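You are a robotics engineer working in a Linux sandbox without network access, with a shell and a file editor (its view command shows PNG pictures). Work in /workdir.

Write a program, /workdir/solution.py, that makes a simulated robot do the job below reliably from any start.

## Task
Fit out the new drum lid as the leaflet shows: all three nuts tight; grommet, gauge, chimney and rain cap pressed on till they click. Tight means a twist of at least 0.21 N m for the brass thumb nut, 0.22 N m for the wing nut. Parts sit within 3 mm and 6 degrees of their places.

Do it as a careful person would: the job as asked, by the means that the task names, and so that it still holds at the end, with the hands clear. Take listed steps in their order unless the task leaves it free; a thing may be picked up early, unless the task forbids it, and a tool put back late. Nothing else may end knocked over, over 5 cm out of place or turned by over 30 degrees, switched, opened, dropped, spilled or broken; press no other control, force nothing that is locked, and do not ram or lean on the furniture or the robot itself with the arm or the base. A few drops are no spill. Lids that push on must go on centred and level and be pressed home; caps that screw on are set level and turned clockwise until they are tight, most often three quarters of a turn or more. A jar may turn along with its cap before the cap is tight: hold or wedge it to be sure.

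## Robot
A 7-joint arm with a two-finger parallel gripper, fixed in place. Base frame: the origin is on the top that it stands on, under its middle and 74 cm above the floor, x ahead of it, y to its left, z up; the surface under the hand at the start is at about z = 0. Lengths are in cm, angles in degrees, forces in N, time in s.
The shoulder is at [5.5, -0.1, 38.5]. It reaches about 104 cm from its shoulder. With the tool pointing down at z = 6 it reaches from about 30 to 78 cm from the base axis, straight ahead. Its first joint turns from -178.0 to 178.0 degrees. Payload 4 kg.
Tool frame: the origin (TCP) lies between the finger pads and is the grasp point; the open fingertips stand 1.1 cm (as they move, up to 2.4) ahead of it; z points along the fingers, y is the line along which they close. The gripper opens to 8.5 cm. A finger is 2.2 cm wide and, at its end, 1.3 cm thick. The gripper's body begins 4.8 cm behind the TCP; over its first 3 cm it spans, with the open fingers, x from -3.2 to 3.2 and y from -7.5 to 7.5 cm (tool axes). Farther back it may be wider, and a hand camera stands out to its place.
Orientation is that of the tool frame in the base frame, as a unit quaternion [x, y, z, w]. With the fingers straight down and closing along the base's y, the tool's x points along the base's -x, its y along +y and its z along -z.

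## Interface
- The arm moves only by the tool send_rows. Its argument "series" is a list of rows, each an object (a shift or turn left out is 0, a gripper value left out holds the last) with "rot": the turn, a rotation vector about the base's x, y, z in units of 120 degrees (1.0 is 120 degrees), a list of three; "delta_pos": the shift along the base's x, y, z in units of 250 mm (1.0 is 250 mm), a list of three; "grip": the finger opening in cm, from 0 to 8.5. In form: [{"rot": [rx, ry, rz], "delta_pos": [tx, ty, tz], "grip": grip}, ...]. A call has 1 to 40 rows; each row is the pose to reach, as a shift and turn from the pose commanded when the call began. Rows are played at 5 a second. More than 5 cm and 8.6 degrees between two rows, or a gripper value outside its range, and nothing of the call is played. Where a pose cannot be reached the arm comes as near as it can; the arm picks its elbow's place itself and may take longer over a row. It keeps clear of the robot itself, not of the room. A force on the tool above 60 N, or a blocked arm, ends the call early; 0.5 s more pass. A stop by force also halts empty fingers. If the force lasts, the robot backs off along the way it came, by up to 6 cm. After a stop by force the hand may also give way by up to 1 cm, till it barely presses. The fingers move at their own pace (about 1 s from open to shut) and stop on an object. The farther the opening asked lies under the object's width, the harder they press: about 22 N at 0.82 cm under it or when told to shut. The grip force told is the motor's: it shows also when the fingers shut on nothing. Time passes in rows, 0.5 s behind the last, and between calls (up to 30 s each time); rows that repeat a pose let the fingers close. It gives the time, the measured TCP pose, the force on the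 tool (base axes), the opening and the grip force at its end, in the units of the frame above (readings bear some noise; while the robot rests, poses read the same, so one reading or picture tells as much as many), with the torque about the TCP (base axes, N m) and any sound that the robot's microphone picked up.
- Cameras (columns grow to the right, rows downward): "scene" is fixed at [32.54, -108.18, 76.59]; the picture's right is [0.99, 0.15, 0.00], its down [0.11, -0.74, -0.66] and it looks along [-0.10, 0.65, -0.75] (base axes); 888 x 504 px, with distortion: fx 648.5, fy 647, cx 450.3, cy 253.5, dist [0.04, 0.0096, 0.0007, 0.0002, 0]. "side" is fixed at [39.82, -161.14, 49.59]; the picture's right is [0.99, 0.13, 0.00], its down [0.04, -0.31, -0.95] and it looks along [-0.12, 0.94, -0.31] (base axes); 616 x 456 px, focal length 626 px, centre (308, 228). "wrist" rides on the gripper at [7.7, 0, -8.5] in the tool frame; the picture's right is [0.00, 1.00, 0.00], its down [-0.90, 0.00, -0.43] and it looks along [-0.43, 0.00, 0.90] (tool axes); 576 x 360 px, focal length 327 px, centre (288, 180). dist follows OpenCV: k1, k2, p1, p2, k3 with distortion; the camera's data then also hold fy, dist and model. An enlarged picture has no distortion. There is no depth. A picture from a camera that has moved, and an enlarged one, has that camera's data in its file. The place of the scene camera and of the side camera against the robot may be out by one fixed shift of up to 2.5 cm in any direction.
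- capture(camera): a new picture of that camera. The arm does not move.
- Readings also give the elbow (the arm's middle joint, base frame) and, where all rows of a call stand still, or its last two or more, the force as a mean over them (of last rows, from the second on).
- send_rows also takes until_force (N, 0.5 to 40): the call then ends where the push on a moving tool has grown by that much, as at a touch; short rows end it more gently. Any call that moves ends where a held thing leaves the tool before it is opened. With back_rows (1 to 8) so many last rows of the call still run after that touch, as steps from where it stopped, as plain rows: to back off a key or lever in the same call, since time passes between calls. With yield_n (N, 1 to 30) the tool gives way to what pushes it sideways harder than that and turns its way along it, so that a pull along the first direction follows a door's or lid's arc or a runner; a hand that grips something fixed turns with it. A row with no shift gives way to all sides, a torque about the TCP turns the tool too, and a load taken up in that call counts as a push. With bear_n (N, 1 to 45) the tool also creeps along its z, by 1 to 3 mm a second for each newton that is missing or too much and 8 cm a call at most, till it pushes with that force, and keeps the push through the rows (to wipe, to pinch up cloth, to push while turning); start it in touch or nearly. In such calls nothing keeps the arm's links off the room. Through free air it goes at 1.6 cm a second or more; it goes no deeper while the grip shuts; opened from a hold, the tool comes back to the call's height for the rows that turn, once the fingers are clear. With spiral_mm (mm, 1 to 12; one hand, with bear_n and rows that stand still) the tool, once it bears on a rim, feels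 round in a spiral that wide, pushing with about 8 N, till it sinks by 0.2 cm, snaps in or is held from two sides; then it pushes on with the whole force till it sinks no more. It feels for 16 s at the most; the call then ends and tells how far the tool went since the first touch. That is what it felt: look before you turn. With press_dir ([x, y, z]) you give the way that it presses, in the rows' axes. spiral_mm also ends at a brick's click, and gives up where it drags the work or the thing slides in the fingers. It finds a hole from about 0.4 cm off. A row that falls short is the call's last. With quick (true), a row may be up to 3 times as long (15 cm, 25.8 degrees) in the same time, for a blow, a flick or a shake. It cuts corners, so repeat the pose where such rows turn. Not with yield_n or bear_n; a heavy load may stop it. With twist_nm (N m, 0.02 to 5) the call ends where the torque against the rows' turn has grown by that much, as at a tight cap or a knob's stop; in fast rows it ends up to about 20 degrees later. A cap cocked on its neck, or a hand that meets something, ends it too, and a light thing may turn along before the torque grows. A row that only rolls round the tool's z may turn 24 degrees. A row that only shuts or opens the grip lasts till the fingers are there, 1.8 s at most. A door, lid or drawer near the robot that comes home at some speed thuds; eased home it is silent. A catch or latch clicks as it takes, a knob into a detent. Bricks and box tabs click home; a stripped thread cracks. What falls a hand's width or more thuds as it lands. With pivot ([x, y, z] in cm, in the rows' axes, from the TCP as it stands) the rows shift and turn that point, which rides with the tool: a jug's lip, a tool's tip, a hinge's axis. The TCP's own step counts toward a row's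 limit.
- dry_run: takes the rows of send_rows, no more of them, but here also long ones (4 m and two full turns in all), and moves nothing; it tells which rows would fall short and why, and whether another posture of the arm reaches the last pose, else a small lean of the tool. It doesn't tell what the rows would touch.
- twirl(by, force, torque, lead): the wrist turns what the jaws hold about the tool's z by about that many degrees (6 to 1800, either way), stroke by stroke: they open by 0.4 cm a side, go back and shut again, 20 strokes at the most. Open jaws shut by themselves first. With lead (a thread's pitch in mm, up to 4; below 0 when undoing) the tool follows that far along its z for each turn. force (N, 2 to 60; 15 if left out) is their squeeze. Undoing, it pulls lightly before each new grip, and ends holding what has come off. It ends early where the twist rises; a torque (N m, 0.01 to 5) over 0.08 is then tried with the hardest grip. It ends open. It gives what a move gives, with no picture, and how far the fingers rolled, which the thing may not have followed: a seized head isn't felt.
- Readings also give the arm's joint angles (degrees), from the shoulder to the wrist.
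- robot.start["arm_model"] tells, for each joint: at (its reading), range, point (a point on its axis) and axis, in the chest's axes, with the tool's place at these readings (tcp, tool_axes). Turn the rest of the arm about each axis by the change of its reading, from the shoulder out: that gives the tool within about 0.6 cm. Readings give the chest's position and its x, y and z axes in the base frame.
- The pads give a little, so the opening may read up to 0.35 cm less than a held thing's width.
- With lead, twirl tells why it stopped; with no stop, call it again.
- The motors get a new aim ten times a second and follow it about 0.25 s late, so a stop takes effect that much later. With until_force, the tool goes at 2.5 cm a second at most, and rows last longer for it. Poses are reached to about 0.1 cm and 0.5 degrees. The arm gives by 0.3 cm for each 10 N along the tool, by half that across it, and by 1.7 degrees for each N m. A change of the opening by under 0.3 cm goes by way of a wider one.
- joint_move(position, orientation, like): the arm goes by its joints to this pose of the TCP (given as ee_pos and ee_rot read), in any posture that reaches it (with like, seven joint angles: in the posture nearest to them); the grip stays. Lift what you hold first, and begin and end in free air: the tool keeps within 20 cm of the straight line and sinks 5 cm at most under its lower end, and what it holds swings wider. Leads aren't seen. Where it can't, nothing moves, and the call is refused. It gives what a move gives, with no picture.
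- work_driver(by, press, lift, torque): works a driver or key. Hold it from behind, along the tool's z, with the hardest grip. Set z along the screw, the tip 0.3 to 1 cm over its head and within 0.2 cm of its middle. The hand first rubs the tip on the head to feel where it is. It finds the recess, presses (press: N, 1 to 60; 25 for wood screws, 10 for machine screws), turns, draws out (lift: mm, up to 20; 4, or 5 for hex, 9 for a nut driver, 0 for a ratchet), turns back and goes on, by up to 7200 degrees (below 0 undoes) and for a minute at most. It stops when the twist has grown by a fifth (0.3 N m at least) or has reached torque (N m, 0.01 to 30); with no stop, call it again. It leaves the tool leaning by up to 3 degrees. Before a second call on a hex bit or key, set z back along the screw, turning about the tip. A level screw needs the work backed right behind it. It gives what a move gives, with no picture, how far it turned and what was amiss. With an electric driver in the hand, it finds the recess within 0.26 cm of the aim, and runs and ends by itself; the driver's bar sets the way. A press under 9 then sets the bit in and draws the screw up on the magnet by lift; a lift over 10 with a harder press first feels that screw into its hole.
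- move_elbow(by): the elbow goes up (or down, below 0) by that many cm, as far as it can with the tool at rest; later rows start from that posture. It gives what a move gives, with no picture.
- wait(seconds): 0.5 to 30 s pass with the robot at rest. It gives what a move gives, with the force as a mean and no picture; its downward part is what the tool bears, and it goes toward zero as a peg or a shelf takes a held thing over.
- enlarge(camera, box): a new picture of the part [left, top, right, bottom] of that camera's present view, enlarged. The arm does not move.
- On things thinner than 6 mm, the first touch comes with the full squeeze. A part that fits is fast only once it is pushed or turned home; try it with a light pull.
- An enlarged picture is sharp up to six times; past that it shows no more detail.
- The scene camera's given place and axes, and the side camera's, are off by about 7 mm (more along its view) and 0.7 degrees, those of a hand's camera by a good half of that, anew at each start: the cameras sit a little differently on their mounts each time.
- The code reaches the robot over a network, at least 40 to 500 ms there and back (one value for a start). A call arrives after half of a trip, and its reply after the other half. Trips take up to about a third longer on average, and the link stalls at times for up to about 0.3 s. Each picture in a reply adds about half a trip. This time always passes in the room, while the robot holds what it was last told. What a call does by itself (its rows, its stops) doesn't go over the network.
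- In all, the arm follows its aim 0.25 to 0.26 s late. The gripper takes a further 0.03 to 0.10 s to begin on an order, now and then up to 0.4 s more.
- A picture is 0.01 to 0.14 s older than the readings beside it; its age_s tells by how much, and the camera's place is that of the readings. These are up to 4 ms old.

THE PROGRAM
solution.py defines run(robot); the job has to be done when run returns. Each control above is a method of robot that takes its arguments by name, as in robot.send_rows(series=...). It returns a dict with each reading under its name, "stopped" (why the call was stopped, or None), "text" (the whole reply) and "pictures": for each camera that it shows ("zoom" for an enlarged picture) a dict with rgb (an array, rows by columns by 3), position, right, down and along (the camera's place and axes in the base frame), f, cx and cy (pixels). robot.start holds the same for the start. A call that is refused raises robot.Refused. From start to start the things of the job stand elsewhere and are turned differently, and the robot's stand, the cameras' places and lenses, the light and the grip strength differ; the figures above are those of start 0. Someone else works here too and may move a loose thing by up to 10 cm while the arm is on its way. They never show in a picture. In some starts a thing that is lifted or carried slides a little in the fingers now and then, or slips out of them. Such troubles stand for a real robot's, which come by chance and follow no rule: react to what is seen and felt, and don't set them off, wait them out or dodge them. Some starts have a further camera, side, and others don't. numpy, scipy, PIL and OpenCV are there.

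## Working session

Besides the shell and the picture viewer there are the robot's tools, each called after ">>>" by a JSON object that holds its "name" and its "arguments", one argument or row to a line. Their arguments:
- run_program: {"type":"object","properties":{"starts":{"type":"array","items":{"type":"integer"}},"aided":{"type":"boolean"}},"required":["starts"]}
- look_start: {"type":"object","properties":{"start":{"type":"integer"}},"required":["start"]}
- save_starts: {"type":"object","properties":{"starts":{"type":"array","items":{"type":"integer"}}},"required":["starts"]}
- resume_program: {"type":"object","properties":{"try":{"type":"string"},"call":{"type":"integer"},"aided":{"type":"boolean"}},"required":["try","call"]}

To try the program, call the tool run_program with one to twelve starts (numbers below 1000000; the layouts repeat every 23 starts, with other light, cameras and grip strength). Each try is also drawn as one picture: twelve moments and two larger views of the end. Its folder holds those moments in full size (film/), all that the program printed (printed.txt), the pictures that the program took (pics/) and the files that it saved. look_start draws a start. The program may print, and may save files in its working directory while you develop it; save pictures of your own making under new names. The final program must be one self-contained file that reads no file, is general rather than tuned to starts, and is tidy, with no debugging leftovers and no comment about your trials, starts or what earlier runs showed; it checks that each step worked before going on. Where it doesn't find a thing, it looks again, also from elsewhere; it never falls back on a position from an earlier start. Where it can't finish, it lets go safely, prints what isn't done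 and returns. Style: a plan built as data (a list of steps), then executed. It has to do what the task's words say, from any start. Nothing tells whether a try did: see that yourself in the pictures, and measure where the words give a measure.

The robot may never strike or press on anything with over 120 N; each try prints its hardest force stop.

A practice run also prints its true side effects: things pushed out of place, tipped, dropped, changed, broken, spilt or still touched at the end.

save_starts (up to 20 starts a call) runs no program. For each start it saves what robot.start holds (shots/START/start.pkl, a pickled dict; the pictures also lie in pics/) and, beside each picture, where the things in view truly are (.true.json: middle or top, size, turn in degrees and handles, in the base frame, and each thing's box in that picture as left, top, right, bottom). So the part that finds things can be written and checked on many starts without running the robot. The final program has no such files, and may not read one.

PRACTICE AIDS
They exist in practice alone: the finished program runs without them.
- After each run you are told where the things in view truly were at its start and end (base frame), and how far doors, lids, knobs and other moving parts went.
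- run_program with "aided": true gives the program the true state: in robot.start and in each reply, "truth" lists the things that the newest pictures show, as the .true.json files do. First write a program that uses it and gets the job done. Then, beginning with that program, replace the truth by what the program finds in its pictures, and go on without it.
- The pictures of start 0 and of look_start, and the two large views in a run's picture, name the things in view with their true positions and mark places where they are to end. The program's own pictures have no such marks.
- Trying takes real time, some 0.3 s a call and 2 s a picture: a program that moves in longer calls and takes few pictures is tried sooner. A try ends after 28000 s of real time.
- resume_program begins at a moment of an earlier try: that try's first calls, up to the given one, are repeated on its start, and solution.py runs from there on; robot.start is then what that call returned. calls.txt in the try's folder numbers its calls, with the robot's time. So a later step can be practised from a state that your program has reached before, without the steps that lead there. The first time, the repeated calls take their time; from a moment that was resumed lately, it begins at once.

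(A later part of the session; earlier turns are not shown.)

```bash
cd /workdir/dev; ls -la; wc -l p*.py; cat build.sh; ls /workdir/runs | tail -5
```

```text
total 176
drwxr-xr-x 3 agent agent  4096 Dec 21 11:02 .
drwxr-xr-x 8 agent agent  4096 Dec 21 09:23 ..
drwxr-xr-x 2 agent agent  4096 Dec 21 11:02 bak
-rwxr-xr-x 1 agent agent   373 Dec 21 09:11 build.sh
-rw-r--r-- 1 agent agent   517 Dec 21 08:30 data.py
-rw-r--r-- 1 agent agent  6247 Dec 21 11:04 devtail.py
-rw-r--r-- 1 agent agent  1956 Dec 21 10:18 lib.py
-rw-r--r-- 1 agent agent  1799 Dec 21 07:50 meas.py
-rw-r--r-- 1 agent agent  2356 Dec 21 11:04 mock.py
-rw-r--r-- 1 agent agent   533 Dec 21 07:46 mont.py
-rw-r--r-- 1 agent agent  3811 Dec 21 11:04 p1_geometry.py
-rw-r--r-- 1 agent agent 10844 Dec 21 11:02 p2_shapes.py
-rw-r--r-- 1 agent agent 17289 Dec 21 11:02 p3_vision.py
-rw-r--r-- 1 agent agent 10830 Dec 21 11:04 p4_arm.py
-rw-r--r-- 1 agent agent 14965 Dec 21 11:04 p5_job.py
-rw-r--r-- 1 agent agent 15373 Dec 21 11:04 p6_plan.py
-rwxr-xr-x 1 agent agent  1298 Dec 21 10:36 rawx.sh
-rw-r--r-- 1 agent agent  1261 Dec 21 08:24 rec.py
-rw-r--r-- 1 agent agent   842 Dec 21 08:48 t1.py
-rw-r--r-- 1 agent agent   382 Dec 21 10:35 t10.py
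-rw-r--r-- 1 agent agent  1311 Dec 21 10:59 t11.py
-rw-r--r-- 1 agent agent  2439 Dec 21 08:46 t2.py
-rw-r--r-- 1 agent agent  1638 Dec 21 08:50 t3.py
-rw-r--r-- 1 agent agent  1012 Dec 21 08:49 t4.py
-rw-r--r-- 1 agent agent   479 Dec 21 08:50 t5.py
-rw-r--r-- 1 agent agent  1093 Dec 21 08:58 t6.py
-rw-r--r-- 1 agent agent   737 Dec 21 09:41 t7.py
-rw-r--r-- 1 agent agent  1143 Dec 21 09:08 t8.py
-rw-r--r-- 1 agent agent   247 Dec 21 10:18 t9.py
  137 p1_geometry.py
  201 p2_shapes.py
  319 p3_vision.py
  219 p4_arm.py
  292 p5_job.py
  306 p6_plan.py
 1474 total
#!/bin/bash
# usage: build.sh final | build.sh dev "extra python"
cd /workdir/dev
cat p1_geometry.py p2_shapes.py p3_vision.py p4_arm.py p5_job.py p6_plan.py > ../solution.py
if [ "$1" = dev ]; then cat devtail.py >> ../solution.py; printf '_SKIP = []\n%s\n' "$2" >> ../solution.py; fi
python3 -c "import ast;ast.parse(open('../solution.py').read())"; wc -l ../solution.py
014_start0
015_start0
016_start0
017_start0
018_start0
```

```bash
cd /workdir/dev; cat p1_geometry.py p2_shapes.py
```

```text
"""Fit out a drum lid: find each part with the hand camera, carry it to its place and fasten it.

Lengths are in cm, angles in degrees, forces in N and torques in N m.
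"""
from contextlib import suppress
from dataclasses import dataclass
from functools import lru_cache

import cv2
import numpy as np
from scipy import ndimage
from scipy.spatial.transform import Rotation

UP = np.array([0.0, 0.0, 1.0])


class Trouble(Exception):
    """An attempt did not work out."""


class Impasse(Exception):
    """A step cannot be done."""


# ------------------------------------------------------------------ geometry

def length(v):
    return np.linalg.norm(v, axis=-1)


def unit(v):
    return v / np.maximum(length(v), 1e-9)[..., None]


def turn(rotvec):
    return Rotation.from_rotvec(rotvec, degrees=True).as_matrix()


def spin(angle):
    return turn(UP * angle)


def pitch(angle):
    return turn([0.0, angle, 0.0])


def rotvec_of(matrix):
    return Rotation.from_matrix(matrix).as_rotvec(degrees=True)


def angle_between(a, b):
    return float(np.degrees(np.arccos(np.clip(unit(a) @ unit(b), -1, 1))))


def swing(a, b):
    """The shortest turn that takes direction a to direction b, as a rotation vector."""
    return unit(np.cross(a, b)) * angle_between(a, b)


def wrap(angle, period=360.0):
    return (angle + period / 2) % period - period / 2


def bearing(v):
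    return float(np.degrees(np.arctan2(v[1], v[0])))


def at_height(p, z):
    return np.array([p[0], p[1], z], float)


def tool_axes(yaw, lean=0.0):
    """Fingers down, camera towards yaw; a positive lean swings the fingers towards yaw."""
    return spin(yaw) @ pitch(-lean) @ np.diag([1.0, -1.0, -1.0])


def fingertip(opening):
    """How far the fingertips stand ahead of the TCP at this opening."""
    return np.sqrt(5.7 ** 2 - (opening / 2 - 0.6) ** 2) - 3.3


class Pose:
    """A place and a set of axes. Calling it takes points from its frame to the parent frame."""

    def __init__(self, place=(0, 0, 0), axes=np.eye(3)):
        self.place, self.axes = np.array(place, float), np.array(axes, float)

    def __call__(self, points):
        return np.asarray(points, float) @ self.axes.T + self.place

    def __matmul__(self, other):
        return Pose(self(other.place), self.axes @ other.axes)

    def local(self, points):
        return (np.asarray(points, float) - self.place) @ self.axes

    def inverse(self):
        return Pose(-self.place @ self.axes, self.axes.T)

    def shifted(self, by):
        return Pose(self.place + by, self.axes)

    def raised(self, by):
        return self.shifted(UP * by)

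    def turned(self, rotvec, pivot):
        rotation = turn(rotvec)
        return Pose(pivot + rotation @ (self.place - pivot), rotation @ self.axes)

    def spun(self, angle):
        return self @ Pose(axes=spin(angle))

    def flipped(self, thickness):
        """Upside down, for a thing that reaches from z = 0 to this thickness."""
        return self @ Pose(UP * thickness, turn([180, 0, 0]))

    def levelled(self, pivot):
        return self.turned(swing(self.axes[:, 2], UP), pivot)

    def blended(self, other, share):
        return Pose(self.place + share * (other.place - self.place),
                    turn(share * rotvec_of(other.axes @ self.axes.T)) @ self.axes)

    def towards(self, goal, step):
        """Poses on the straight way to the goal, no more than step cm and 8 degrees apart."""
        count = int(max(length(goal.place - self.place) / step, length(rotvec_of(goal.axes @ self.axes.T)) / 8)) + 1
        return [self.blended(goal, k / count) for k in range(1, count + 1)]

    @property
    def tilt(self):
        return angle_between(self.axes[:, 2], UP)

    @property
    def yaw(self):
        return bearing(self.levelled(self.place).axes[:, 0])


# ------------------------------------------------------------------ shapes

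def line(a, b, step):
    """Points along a straight edge, each followed by the edge's direction."""
    a, b = np.array(a, float), np.array(b, float)
    count = max(1, int(round(length(b - a) / step)))
    points = a + (b - a) * ((np.arange(count) + 0.5) / count)[:, None]
    return np.hstack([points, np.tile(unit(b - a), (count, 1))])


def ring(radius, z, at=(0, 0), step=0.15, arc=(0, 360)):
    """Points along a level circle, each followed by the circle's direction."""
    first, last = np.radians(arc)
    count = max(6, int((last - first) * radius / step))
    angle = first + (last - first) * (np.arange(count) + 0.5) / count
    c, s, zero = np.cos(angle), np.sin(angle), np.zeros(count)
    return np.stack([at[0] + radius * c, at[1] + radius * s, zero + z, -s, c, zero], axis=1)


class Solid:
    """A section (u, z), either turned about an upright axis or drawn out to a thickness."""
    CELL = 0.025

    def __init__(self, section, at=(0, 0), thickness=None, angle=0.0):
        self.section, self.thickness = np.array(section, float), thickness
        self.frame = Pose([*at, 0], spin(angle))
        self.sides = list(zip(self.section, np.roll(self.section, -1, axis=0)))
        self.corner = self.section.min(axis=0) - 4 * self.CELL
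        cells = np.round((self.section - self.corner) / self.CELL).astype(np.int32)
        filled = cv2.fillPoly(np.zeros(cells.max(axis=0)[::-1] + 5, np.uint8), [cells], 1)
        self.core = cv2.erode(filled, np.ones((5, 5), np.uint8)) > 0

    def contains(self, points):
        x, y, z = np.moveaxis(self.frame.local(points), -1, 0)
        u = np.hypot(x, y) if self.thickness is None else x
        row, column = (np.clip((v - low) / self.CELL + 0.5, 0, size - 1).astype(int)
                       for v, low, size in zip((z, u), self.corner[::-1], self.core.shape))
        inside = self.core[row, column]
        return inside if self.thickness is None else inside & (abs(y) < self.thickness / 2 - 0.04)

    def skin(self, step):
        """Points all over the surface."""
        outline = np.vstack([line([a[0], 0, a[1]], [b[0], 0, b[1]], step)[:, :3] for a, b in self.sides])
        outline = np.vstack([outline, np.insert(self.section, 1, 0, axis=1)])
        if self.thickness is None:
            return self.frame(np.vstack([ring(u, z, step=step)[:, :3] for u, _, z in outline]))
        across = np.linspace(-0.5, 0.5, int(self.thickness / step) + 2) * self.thickness
        return self.frame(np.vstack([outline + [0, y, 0] for y in across]))

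    def creases(self, step):
        """The sharp edges."""
        if self.thickness is None:
            return [ring(u, z, self.frame.place, step) for u, z in self.section if u > 0]
        half = self.thickness / 2
        ends = [([a[0], y, a[1]], [b[0], y, b[1]]) for a, b in self.sides for y in (-half, half)]
        ends += [([u, -half, z], [u, half, z]) for u, z in self.section]
        return [line(*self.frame(pair), step) for pair in ends]

    def limbs(self, eye, step):
        """The lines along which a turned wall curves out of sight."""
        if self.thickness is not None:
            return []
        eye, found = self.frame.local(eye), []
        for (r0, z0), (r1, z1) in self.sides:
            if z1 - z0 > 0.25:
                cosine = (r0 + (r1 - r0) / (z1 - z0) * (eye[2] - z0)) / (length(eye[:2]) + 1e-9)
                for sign in (-1, 1) if abs(cosine) < 0.95 else ():
                    angle = np.arctan2(eye[1], eye[0]) + sign * np.arccos(cosine)
                    c, s = np.cos(angle), np.sin(angle)
                    found.append(line(*self.frame([[r0 * c, r0 * s, z0], [r1 * c, r1 * s, z1]]), step))
        return found


class Shape:
    """What a thing looks like: solids, further marks on them, a colour and its symmetry."""

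    def __init__(self, colour, solids, marks=(), smooth=(), step=0.15, period=0, reversible=False):
        self.colour, self.step, self.period, self.reversible = colour, step, period, reversible
        self.sharp, self.solids = list(solids), [*solids, *smooth]
        self.edges = np.vstack([*marks, *(edge for solid in solids for edge in solid.creases(step))])
        self.skin = np.vstack([solid.skin(0.2) for solid in self.solids])
        self.low, self.high = self.skin.min(axis=0), self.skin.max(axis=0)
        self.middle, self.size = (self.low + self.high) / 2, float(max(self.high - self.low))
        self.specks = self.skin[np.random.default_rng(0).integers(len(self.skin), size=200)]

    def hides(self, points, eye):
        """Which of the points lie behind this shape as seen from the eye."""
        towards = unit(eye - points) + 1e-9
        crossings = np.stack([(self.low - points) / towards, (self.high - points) / towards])
        enter = np.maximum(crossings.min(axis=0).max(axis=1), 0.0)
        leave = crossings.max(axis=0).min(axis=1)
        hidden, near = np.zeros(len(points), bool), leave > enter + 0.05
        steps = enter[near, None] + (leave - enter)[near, None] * np.linspace(0, 1, 40)
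        trail = points[near, None] + steps[..., None] * towards[near, None]
        for solid in self.solids if near.any() else ():
            hidden[near] |= solid.contains(trail).any(axis=1)
        return hidden

    def outline(self, eye):
        return np.vstack([self.edges, *(limb for solid in self.sharp for limb in solid.limbs(eye, self.step))])


def tube(inner, outer, low, high, at=(0, 0)):
    return Solid([(inner, low), (outer, low), (outer, high), (inner, high)], at)


def bush(bore, radius, height, lead_in, bevel):
    """A ring standing on z = 0, with its bore's and its outer edges broken."""
    return Solid([(bore, lead_in), (bore + lead_in, 0), (radius - bevel, 0), (radius, bevel), (radius, height - bevel),
                  (radius - bevel, height), (bore + lead_in, height), (bore, height - lead_in)])


def block(width, depth, height):
    return Solid([(-width / 2, 0), (width / 2, 0), (width / 2, height), (-width / 2, height)], thickness=depth)


def around(radius, angles, at=(0, 0)):
    return [(at[0] + radius * np.cos(a), at[1] + radius * np.sin(a)) for a in np.radians(angles)]


LID_TOP = 4.5
LONG_STUDS, SHORT_STUD = [(-5.8, 0.0), (5.8, 0.0)], (0.0, -8.3)
GAUGE_HOLE, COLLAR = (6.0, 7.6), (-5.8, 7.6)
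DRUM_HEAD = Solid([(0, 0), (16, 0), (15.64, 2.68), (14.3, LID_TOP), (0, LID_TOP)])
LEAFLET_CORNERS = [(-21, -9.6, 0), (21, -9.6, 0), (21, 3.8, 26.5), (-21, 3.8, 26.5)]
WING = [(0.6, 0.3), (1.1, 0.45), (1.9, 1.55), (1.68, 2.2), (1.1, 2.2), (0.6, 1.2)]

LID = Shape("black", [], period=360,
            marks=[ring(15.64, 2.68, step=1.0),
                   *(ring(radius, 5.93, COLLAR, step=0.3) for radius in (2.25, 2.65)),
                   *(ring(0.7, LID_TOP, at) for at in [GAUGE_HOLE, *around(2.3, [45, 135, 225, 315], SHORT_STUD)]),
                   *(ring(0.3, 9.9, at, step=0.1) for at in LONG_STUDS), ring(0.22, 6.9, SHORT_STUD, step=0.1)],
            smooth=[DRUM_HEAD, tube(2.25, 2.65, LID_TOP, 5.93, COLLAR), tube(0, 0.3, LID_TOP, 6.9, SHORT_STUD),
                    *(tube(0, 0.4, LID_TOP, 9.9, at) for at in LONG_STUDS)])
LID_BLANK = Shape("black", [DRUM_HEAD], step=1.0)
LEAFLET = Shape("print", [], period=360,
                marks=[line(a, b, 1.0) for a, b in zip(LEAFLET_CORNERS, np.roll(LEAFLET_CORNERS, 1, axis=0))],
                smooth=[Solid([(-9.6, 0), (9.6, 0), (3.8, 26.5)], thickness=42, angle=90)])
BOARD = Shape("wood", [block(27, 31, 1.0)], step=0.6, period=180)
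SPACER = Shape("steel", [bush(0.45, 0.9, 2.4, 0.1, 0.06)], reversible=True)
BAR = Shape("brown", [block(15.6, 2.6, 1.6)], [ring(0.52, z, at) for at in LONG_STUDS for z in (0, 1.6)],
            step=0.3, period=180, reversible=True)
THUMB_NUT = Shape("brass", [Solid([(0.41, 0.09), (0.5, 0), (0.9, 0), (0.9, 0.5), (1.42, 0.5), (1.42, 1.42),
                                   (1.34, 1.5), (0.5, 1.5), (0.41, 1.41)])])
TAB = Shape("steel", [Solid([(2.2, 0.3), (3.5, 0.3), (3.5, 1.3), (2.2, 1.3)], thickness=0.3, angle=-45)], step=0.1)
DISC = Shape("steel", [tube(0.36, 3.7, 0, 0.3), *TAB.solids],
             [ring(0.75, z, at) for at in around(2.3, [0, 90, 180, 270]) for z in (0, 0.3)], step=0.2, period=360)
WASHER = Shape("copper", [bush(0.35, 1.1, 0.4, 0.06, 0.05)], reversible=True)
WING_NUT = Shape("steel", [bush(0.31, 0.73, 1.2, 0.06, 0.04),
                           *(Solid(WING, thickness=0.37, angle=angle) for angle in (0, 180))], period=180)
GROMMET = Shape("blue", [Solid([(0.22, 0), (0.5, 0), (0.67, 0.35), (0.67, 0.8), (1.3, 0.8), (1.3, 1.96), (1.26, 2.0),
                                (0.37, 2.0), (0.22, 1.85)])])
GAUGE = Shape("steel", [Solid([(0, 0), (0.18, 0.5), (0.18, 4.2), (0.45, 4.2), (0.45, 4.9), (2.3, 4.9), (2.3, 6.02),
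                               (2.15, 6.1), (0, 6.1)])],
              [*(ring(radius, 6.1, step=0.1, arc=(90, 140)) for radius in (1.72, 1.98)),
               *(line((-0.15 + side, -0.15 - side, 6.1), (-1.05 + side, -1.05 - side, 6.1), 0.1) for side in (-0.03, 0.03))],
              step=0.2, period=360)
CHIMNEY = Shape("steel", [bush(1.9, 2.2, 7.0, 0.05, 0.07)], step=0.3, reversible=True)
RAIN_CAP = Shape("red", [tube(2.25, 2.65, 0, 1.6), Solid([(0, 2.8), (2.8, 2.8), (2.8, 3.0), (0, 4.0)])], step=0.2)


class Body:
    """A thing in the room, together with whatever has been fitted to it."""

    def __init__(self, shape, pose=None):
        self.shape, self.pose, self.fitted = shape, pose, []

    def at(self, pose):
        twin = Body(self.shape, pose)
        twin.fitted = self.fitted
        return twin

    def pieces(self):
        return [(self.shape, self.pose), *((part.shape, self.pose @ part.pose) for part in self.fitted)]

    @property
    def middle(self):
        return self.pose(self.shape.middle)

    @property
    def lowest(self):
        skin = self.skin()
        return skin[skin[:, 2].argmin()]

    def skin(self):
        return np.vstack([pose(shape.skin) for shape, pose in self.pieces()])

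    def outline(self, eye, others=()):
        """The edge points that can be seen from the eye, and the edges' directions there."""
        edges = [(shape.outline(pose.local(eye)), pose) for shape, pose in self.pieces()]
        points = np.vstack([pose(edge[:, :3]) for edge, pose in edges])
        directions = np.vstack([edge[:, 3:] @ pose.axes.T for edge, pose in edges])
        sight = unit(self.middle - eye)
        for body in (self, *others):
            for shape, pose in body.pieces():
                if length(np.cross(pose(shape.middle) - eye, sight)) < 0.8 * (shape.size + self.shape.size):
                    seen = ~shape.hides(pose.local(points), pose.local(eye))
                    points, directions = points[seen], directions[seen]
        return points, directions
```

```bash
cd /workdir/dev; cat p3_vision.py
```

```text
# ------------------------------------------------------------------ vision

# The share of a thing's outline that a picture has to bear out.
CONVINCING = 0.45
# Hue range (degrees), saturation range and brightness range, the last against the picture's median.
COLOURS = {
    "black": ((-180, 180), (0.0, 0.35), (0.0, 0.9)),
    "steel": ((-180, 180), (0.0, 0.25), (0.0, 9.0)),
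    "print": ((-180, 180), (0.0, 0.3), (0.7, 9.0)),
    "wood": ((15, 45), (0.25, 0.7), (0.7, 9.0)),
    "brown": ((-10, 24), (0.2, 0.8), (0.3, 1.5)),
    "brass": ((36, 70), (0.12, 1.0), (0.4, 9.0)),
    "copper": ((12, 34), (0.6, 1.0), (0.5, 9.0)),
    "blue": ((-170, -120), (0.35, 1.0), (0.2, 9.0)),
    "red": ((-15, 14), (0.5, 1.0), (0.4, 9.0)),
}


def sample(image, pixels):
    return cv2.remap(image, pixels.astype(np.float32), None, cv2.INTER_LINEAR)


class Camera:
    """What is learnt about a camera: how it sits on its mount, and its colour cast."""

    def __init__(self):
        self.mount, self.cast = np.zeros(6), np.ones(3, np.float32)


class View:
    """One picture, with the hand's pose and opening if the fingers may show in it."""

    def __init__(self, picture, camera, hand=None):
        self.camera, self.hand, self.image = camera, hand, np.asarray(picture["rgb"], np.float32)
        axes = np.array([picture["right"], picture["down"], picture["along"]], float).T
        self.nominal = Pose(picture["position"], Rotation.from_matrix(axes).as_matrix())
        self.focal = np.array([picture["f"], picture.get("fy", picture["f"])], float)
        self.centre = np.array([picture["cx"], picture["cy"]], float) - 0.5
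        self.barrel = np.array(picture.get("dist", [0, 0]), float)[:2]
        self.brightness = float(np.median(self.image.max(axis=2)))

    @property
    def pose(self):
        return self.nominal @ Pose(self.camera.mount[:3], turn(self.camera.mount[3:]))

    def project(self, points):
        local = self.pose.local(points)
        flat = local[..., :2] / np.maximum(local[..., 2:], 0.1)
        square = np.minimum((flat ** 2).sum(axis=-1, keepdims=True), 1.0)
        return flat * (1 + self.barrel[0] * square + self.barrel[1] * square ** 2) * self.focal + self.centre

    def pixel_size(self, points):
        return np.maximum(self.pose.local(points)[..., 2], 0.1) / self.focal[0]

    def shows(self, points):
        """Which points lie within the picture and clear of the fingers."""
        pixels = self.project(points)
        seen = ((pixels > 3) & (pixels < np.array(self.image.shape[1::-1]) - 4)).all(axis=-1)
        if self.hand:
            tool, opening = self.hand
            eye, local = tool.local(self.pose.place), tool.local(points)
            for x in (-1.2, 0.0, 1.2):
                share = (eye[0] - x) / np.maximum(eye[0] - local[..., 0], 1e-6)
                _, y, z = np.moveaxis(eye + share[..., None] * (local - eye), -1, 0)
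                seen &= (share > 1) | (z > fingertip(opening) + 0.1) | (abs(y) < opening / 2 - 0.05)
        return seen

    def normals(self, points, directions):
        along = unit(self.project(points + 0.01 * directions) - self.project(points))
        return np.stack([-along[:, 1], along[:, 0]], axis=1)

    def coloured(self, rgb, colour):
        """Which of the picture's values have the named colour."""
        hue, saturation, value = np.moveaxis(cv2.cvtColor(rgb / self.camera.cast, cv2.COLOR_RGB2HSV), -1, 0)
        levels = zip((wrap(hue), saturation, value / self.brightness), COLOURS[colour])
        return np.all([(low <= level) & (level <= high) for level, (low, high) in levels], axis=0)

    def colouring(self, body):
        """The share of the body's area that has its colour."""
        specks = body.pose(body.shape.specks)
        seen = self.shows(specks)
        tinted = self.coloured(sample(self.image, self.project(specks)[None]), body.shape.colour)[0]
        return float((tinted & seen).sum() / max(1, seen.sum()))

    def match(self, body, window, others):
        """For each visible edge point: the point, its normal, the edge found near it and that edge's strength."""
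        points, directions = body.outline(self.pose.place, others)
        seen = self.shows(points)
        points, directions = points[seen], directions[seen]
        pixels, normals = self.project(points), self.normals(points, directions)
        if len(points) == 0:
            return points, normals, pixels, np.zeros(0)
        step = np.maximum(window / self.pixel_size(points), 2.0)[:, None] / 8
        across = pixels[:, None] + (step * np.arange(-14, 15))[..., None] * normals[:, None]
        along = (np.maximum(step, 0.7) * normals[:, ::-1] * [1, -1])[:, None]
        strip = np.mean([sample(self.image, across + k * along) for k in (-2, -1, 0, 1, 2)], axis=0)
        blur = max(1.2, 0.6 / float(np.median(step)))
        slope = ndimage.gaussian_filter1d(strip, blur, axis=1, order=1)
        contrast = length(slope) * blur * 1.45 / (strip.mean(axis=(1, 2))[:, None] + 30)
        before, here, after = contrast[:, 5:-7], contrast[:, 6:-6], contrast[:, 7:-5]
        strength = np.where((here >= before) & (here > after), here ** 2 / (here ** 2 + 0.05 ** 2), 0.0)
        best = (strength * np.exp(-(np.arange(-8, 9) / 8) ** 2)).argmax(axis=1)
        before, here, after, strength = (a[np.arange(len(best)), best] for a in (before, here, after, strength))
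        offset = best - 8 + np.clip((before - after) / (2 * (before - 2 * here + after) - 1e-9), -1, 1)
        return points, normals, pixels + offset[:, None] * step * normals, strength


class Patch:
    """A square of a view, laid level: per cell an edge's doubled direction and whether a colour is present."""

    def __init__(self, view, colour, centre, half, grain):
        self.eye, self.z = view.pose.place, centre[2]
        self.grain, self.corner = max(grain, 0.8 * float(view.pixel_size(centre))), centre[:2] - half
        x, y = np.meshgrid(*(low + np.arange(0, 2 * half, self.grain) for low in self.corner))
        points = np.dstack([x, y, np.full_like(x, self.z)])
        image = sample(cv2.GaussianBlur(view.image, (0, 0), 0.5 * self.grain / view.pixel_size(centre)),
                       view.project(points))
        dx, dy = (cv2.Sobel(np.log(image + 30), -1, *order) / 8 for order in ((1, 0), (0, 1)))
        xx, yy, xy = ((a * b).mean(axis=2) for a, b in ((dx, dx), (dy, dy), (dx, dy)))
        edges = np.dstack([xx - yy, 2 * xy]) / (xx + yy + 0.035 ** 2)[..., None]
        present = view.coloured(image, colour)
        if colour == "print":
            present = 3.0 * present * ndimage.gaussian_filter(length(edges), 3)
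        maps = np.dstack([edges, present]) * view.shows(points)[..., None]
        self.maps = cv2.GaussianBlur(maps.astype(np.float32), (0, 0), 0.8)

    def cells(self, points):
        share = (self.eye[2] - self.z) / np.maximum(self.eye[2] - points[..., 2:], 1.0)
        return (self.eye[:2] + (points - self.eye)[..., :2] * share - self.corner) / self.grain

    def blank(self, body):
        """Wipe out the cells in which a known body shows."""
        hull = cv2.convexHull(np.round(self.cells(body.skin())).astype(np.int32))
        cv2.fillConvexPoly(self.maps, hull, (0, 0, 0))
        cv2.polylines(self.maps, [hull], True, (0, 0, 0), 3)

    def stencil(self, body):
        """The cells in which the body should show, and what each of their channels counts."""
        points, directions = body.outline(self.eye)
        u, v = unit(self.cells(points + 0.01 * directions) - self.cells(points)).T
        specks = body.pose(body.shape.specks)
        weights = np.vstack([np.stack([v * v - u * u, -2 * u * v, 0 * u], axis=1) / (len(points) + 20),
                             np.tile([0, 0, 0.3 / len(specks)], (len(specks), 1))])
        return self.cells(np.vstack([points, specks])), weights

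    def score(self, body):
        cells, weights = self.stencil(body)
        return float((sample(self.maps, cells[None])[0] * weights).sum())

    def slide(self, body, reach):
        """Slide the body level by up to reach cm. Gives the best score and the body there."""
        cells, weights = self.stencil(body)
        cells = np.round(cells).astype(int)
        stride = self.grain * (self.eye[2] - body.middle[2]) / (self.eye[2] - self.z)
        margin, low, size = int(np.ceil(reach / stride)), cells.min(axis=0), np.ptp(cells, axis=0) + 1
        template = np.zeros((size[1], size[0], 3), np.float32)
        np.add.at(template, tuple((cells - low).T[::-1]), weights)
        window = cv2.warpAffine(self.maps, np.float32([[1, 0, margin - low[0]], [0, 1, margin - low[1]]]),
                                tuple(int(n) for n in size + 2 * margin), flags=cv2.INTER_NEAREST)
        _, score, _, spot = cv2.minMaxLoc(cv2.matchTemplate(window, template, cv2.TM_CCORR))
        return score, body.at(body.pose.shifted(at_height((np.array(spot) - margin) * stride, 0)))


def refine(views, body, leeway, others=(), frame=np.eye(3), windows=(0.3, 0.2, 0.12, 0.08, 0.06), mount_leeway=None):
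    """Fit the body's pose to the edges in the views. Gives the share of its outline that is borne out, and the body.

    leeway tells how far it may shift along and turn about the frame's axes. With mount_leeway
    the camera's seat on its mount is fitted as well.
    """
    camera, pivot = views[0].camera, body.middle
    mount = camera.mount.copy()
    spread = np.array([*leeway, *(mount_leeway or [0] * 6)], float)
    free = np.flatnonzero(spread)

    def placed(state):
        change = np.zeros(12)
        change[free] = state * spread[free]
        camera.mount = mount + change[6:]
        return body.pose.turned(frame @ change[3:6], pivot).shifted(frame @ change[:3])

    def misses(state):
        motion = placed(state) @ matched.inverse()
        return np.concatenate([((view.project(motion(points)) - found) * normals).sum(axis=1)
                               for view, (points, normals, found, _) in zip(views, matches)])

    state = np.zeros(len(free))
    for window in windows:
        matched = placed(state)
        matches = [view.match(body.at(matched), window, others) for view in views]
        strength = np.concatenate([match[3] for match in matches])
        if len(strength) < 12:
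            return 0.0, body
        size = np.concatenate([view.pixel_size(match[0]) for view, match in zip(views, matches)])
        noise = np.hypot(0.3, 0.015 / size)
        for _ in range(3):
            miss = misses(state)
            slopes = np.stack([misses(state + 1e-4 * e) - miss for e in np.eye(len(state))], axis=1) * 1e4
            tolerance = np.maximum(noise, window / 4 / size)
            weight = strength / (1 + (miss / tolerance) ** 2) / noise ** 2 * min(1.0, 40 * len(views) / len(miss))
            state = state - np.linalg.solve((slopes.T * weight) @ slopes + np.eye(len(state)),
                                            slopes.T @ (weight * miss) + state)
    quality = np.mean(strength * np.exp(-0.5 * (misses(state) / (1.5 * noise)) ** 2))
    return float(quality), body.at(placed(state))


def resting(shape, axes, support):
    """The shape turned to the axes, with its middle over the support point and its lowest point level with it."""
    lowest = (shape.skin @ axes[2]).min()
    return Body(shape, Pose(support - at_height(axes @ shape.middle, lowest), axes))


def upright_postures(shape):
    step, period = np.clip(60 / shape.size, 5, 20), {DISC: 90, GAUGE: 0}.get(shape, shape.period)
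    return [spin(angle) for angle in np.arange(0, period or 1, step)]


def any_postures(shape):
    """The ways a part may stand or, after a fall, lie."""
    upright = upright_postures(shape)
    if shape is BAR:
        return [axes @ pitch(slope) @ turn([roll, 0, 0])
                for axes in upright for slope in (-14, 0, 14) for roll in (0, 90)]
    twists = {WING_NUT: (0, 60, 90, 120), DISC: (0, 22, 45, 68)}.get(shape, (0,))
    tilts = (20, 40, 65, 90) if shape.reversible else (20, 40, 65, 90, 112, 135, 160, 180)
    return upright + [spin(heading) @ pitch(tilt) @ spin(twist) for tilt in tilts for twist in twists
                      for heading in np.linspace(0, 360, 1 + int(20 * np.sin(np.radians(tilt))), endpoint=False)]


def scan(view, shape, postures, centre, radius, grain, ground=None, known=()):
    """The likeliest places and postures of the shape resting within the radius of the centre, best first."""
    patch = Patch(view, shape.colour, centre + UP * min(shape.high[2], 5.0), radius + shape.size, grain)
    for body in known:
        patch.blank(body)
    height = view.pose.place[2] - centre[2]
    count = int(np.ceil(radius / max(2.0, 3 * grain * height / shape.high[2], 0.25 * shape.size)))
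    offsets = (2 * np.arange(count) + 1 - count) * radius / count
    anchors = np.array([centre + [x, y, 0] for x in offsets for y in offsets])
    if ground:
        anchors[:, 2] = ground.height(anchors)
    finds = [patch.slide(resting(shape, axes, anchor), radius / count + grain)
             for anchor in anchors if view.shows(anchor) or count < 3 for axes in postures]
    return [body for _, body in ranked([patch.slide(body, 4 * grain) for _, body in ranked(finds)[:60]])]


def ranked(finds):
    return sorted(finds, key=lambda find: -find[0])


def alike(a, b):
    """Whether two poses of a shape are nearly the same."""
    return (length(a.middle - b.middle) < 0.3 * a.shape.size
            and angle_between(a.pose.axes[:, 2], b.pose.axes[:, 2]) < 15
            and (a.shape not in (BAR, WING_NUT) or abs(a.pose.axes[:, 0] @ b.pose.axes[:, 0]) > 0.96))


def polish(views, body, others, window):
    """Fit a body whose pose is roughly known. One that is about level is taken as level unless that fits worse."""
    windows, twist = np.geomspace(window, 0.06, 6), 10 if body.shape.period else 0
    best = refine(views, body, [0.6, 0.6, 0.6, 10, 10, twist], others, body.pose.axes, windows)
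    start = min(body, best[1], key=lambda body: body.pose.tilt)
    if start.pose.tilt > 12:
        return best
    level = start.at(start.pose.levelled(start.middle))
    quality, level = refine(views, level, [0.6, 0.6, 0.6, 0, 0, twist], others, windows=windows)
    return ranked([best, (1.1 * quality, level)])[0]


def pin_down(views, guesses, others, grain, keep):
    """Settle the height of the guesses, which stem from the first view, fit the best few to all views and rank them."""
    eye, raised, tried = views[0].pose.place, [], []
    for guess in guesses:
        if len(tried) == 2 * keep or any(alike(guess, earlier) for earlier in tried):
            continue
        tried.append(guess)
        first, second = (Patch(view, guess.shape.colour, guess.middle, guess.shape.size + 3, grain) for view in views)
        ray, floor = (eye - guess.middle) / (eye - guess.middle)[2], guess.lowest[2]
        rises = np.arange(-floor - 0.2, max(6.0 - floor, 2.0), 0.3)
        along = [guess.at(guess.pose.shifted(ray * rise)) for rise in rises]
        score, body = ranked([(second.score(body) - 0.005 * abs(rise), body) for rise, body in zip(rises, along)])[0]
        raised.append((score + first.score(body), body))
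    finds = [polish(views, body, others, 4 * grain) for _, body in ranked(raised)[:keep]]
    return ranked([(quality * min(1.0, 0.3 + 3 * views[0].colouring(body)), body) for quality, body in finds])


def seek(views, shape, postures, centre, radius, grain, ground, others, keep, hunches=()):
    """Scan one view and, if nothing convincing turns up there, the other. Gives the fitted finds, best first."""
    finds, parts = [], [body for body in others if body.shape is not LID]
    for pair in (views, views[::-1]):
        guesses = scan(pair[0], shape, postures, centre, radius, grain, ground, parts)
        finds = ranked(finds + pin_down(pair, [*hunches, *guesses], others, grain, keep))
        if finds[0][0] > CONVINCING:
            break
    return finds


def orient(views, body):
    """Turn a round body about its axis till its marks agree best with the views."""
    patches = [Patch(view, body.shape.colour, body.middle, body.shape.size, 0.04) for view in views]
    twins = [body.at(body.pose.spun(angle)) for angle in range(0, 360, 3)]
    return max(twins, key=lambda twin: sum(patch.score(twin) for patch in patches))


def place_tab(views, disc):
    """Tell by its tab how the disc is turned; if no tab shows, it lies upside down."""
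    faces = [disc.pose, disc.pose.flipped(0.3)]
    poses = [face.spun(angle) for face in faces if face.tilt < 110 for angle in (0, 90, 180, 270)]
    quality, tab = ranked([refine(views, Body(TAB, pose), [0.02] * 3 + [0] * 3, [disc.at(pose)], windows=(0.1, 0.06))
                           for pose in poses])[0]
    return disc.at(tab.pose if quality > 0.14 else max(faces, key=lambda face: face.tilt))


def recognise(views, guess, others):
    """Polish a guess and, for a round thing with marks, find out how it is turned."""
    quality, body = polish(views, guess, others, 0.4)
    if quality > 0.3 and body.shape in (DISC, GAUGE):
        body = place_tab(views, body) if body.shape is DISC else orient(views, body)
        again, body = polish(views, body, others, 0.15)
        quality = max(quality, again)
    return quality, body
```

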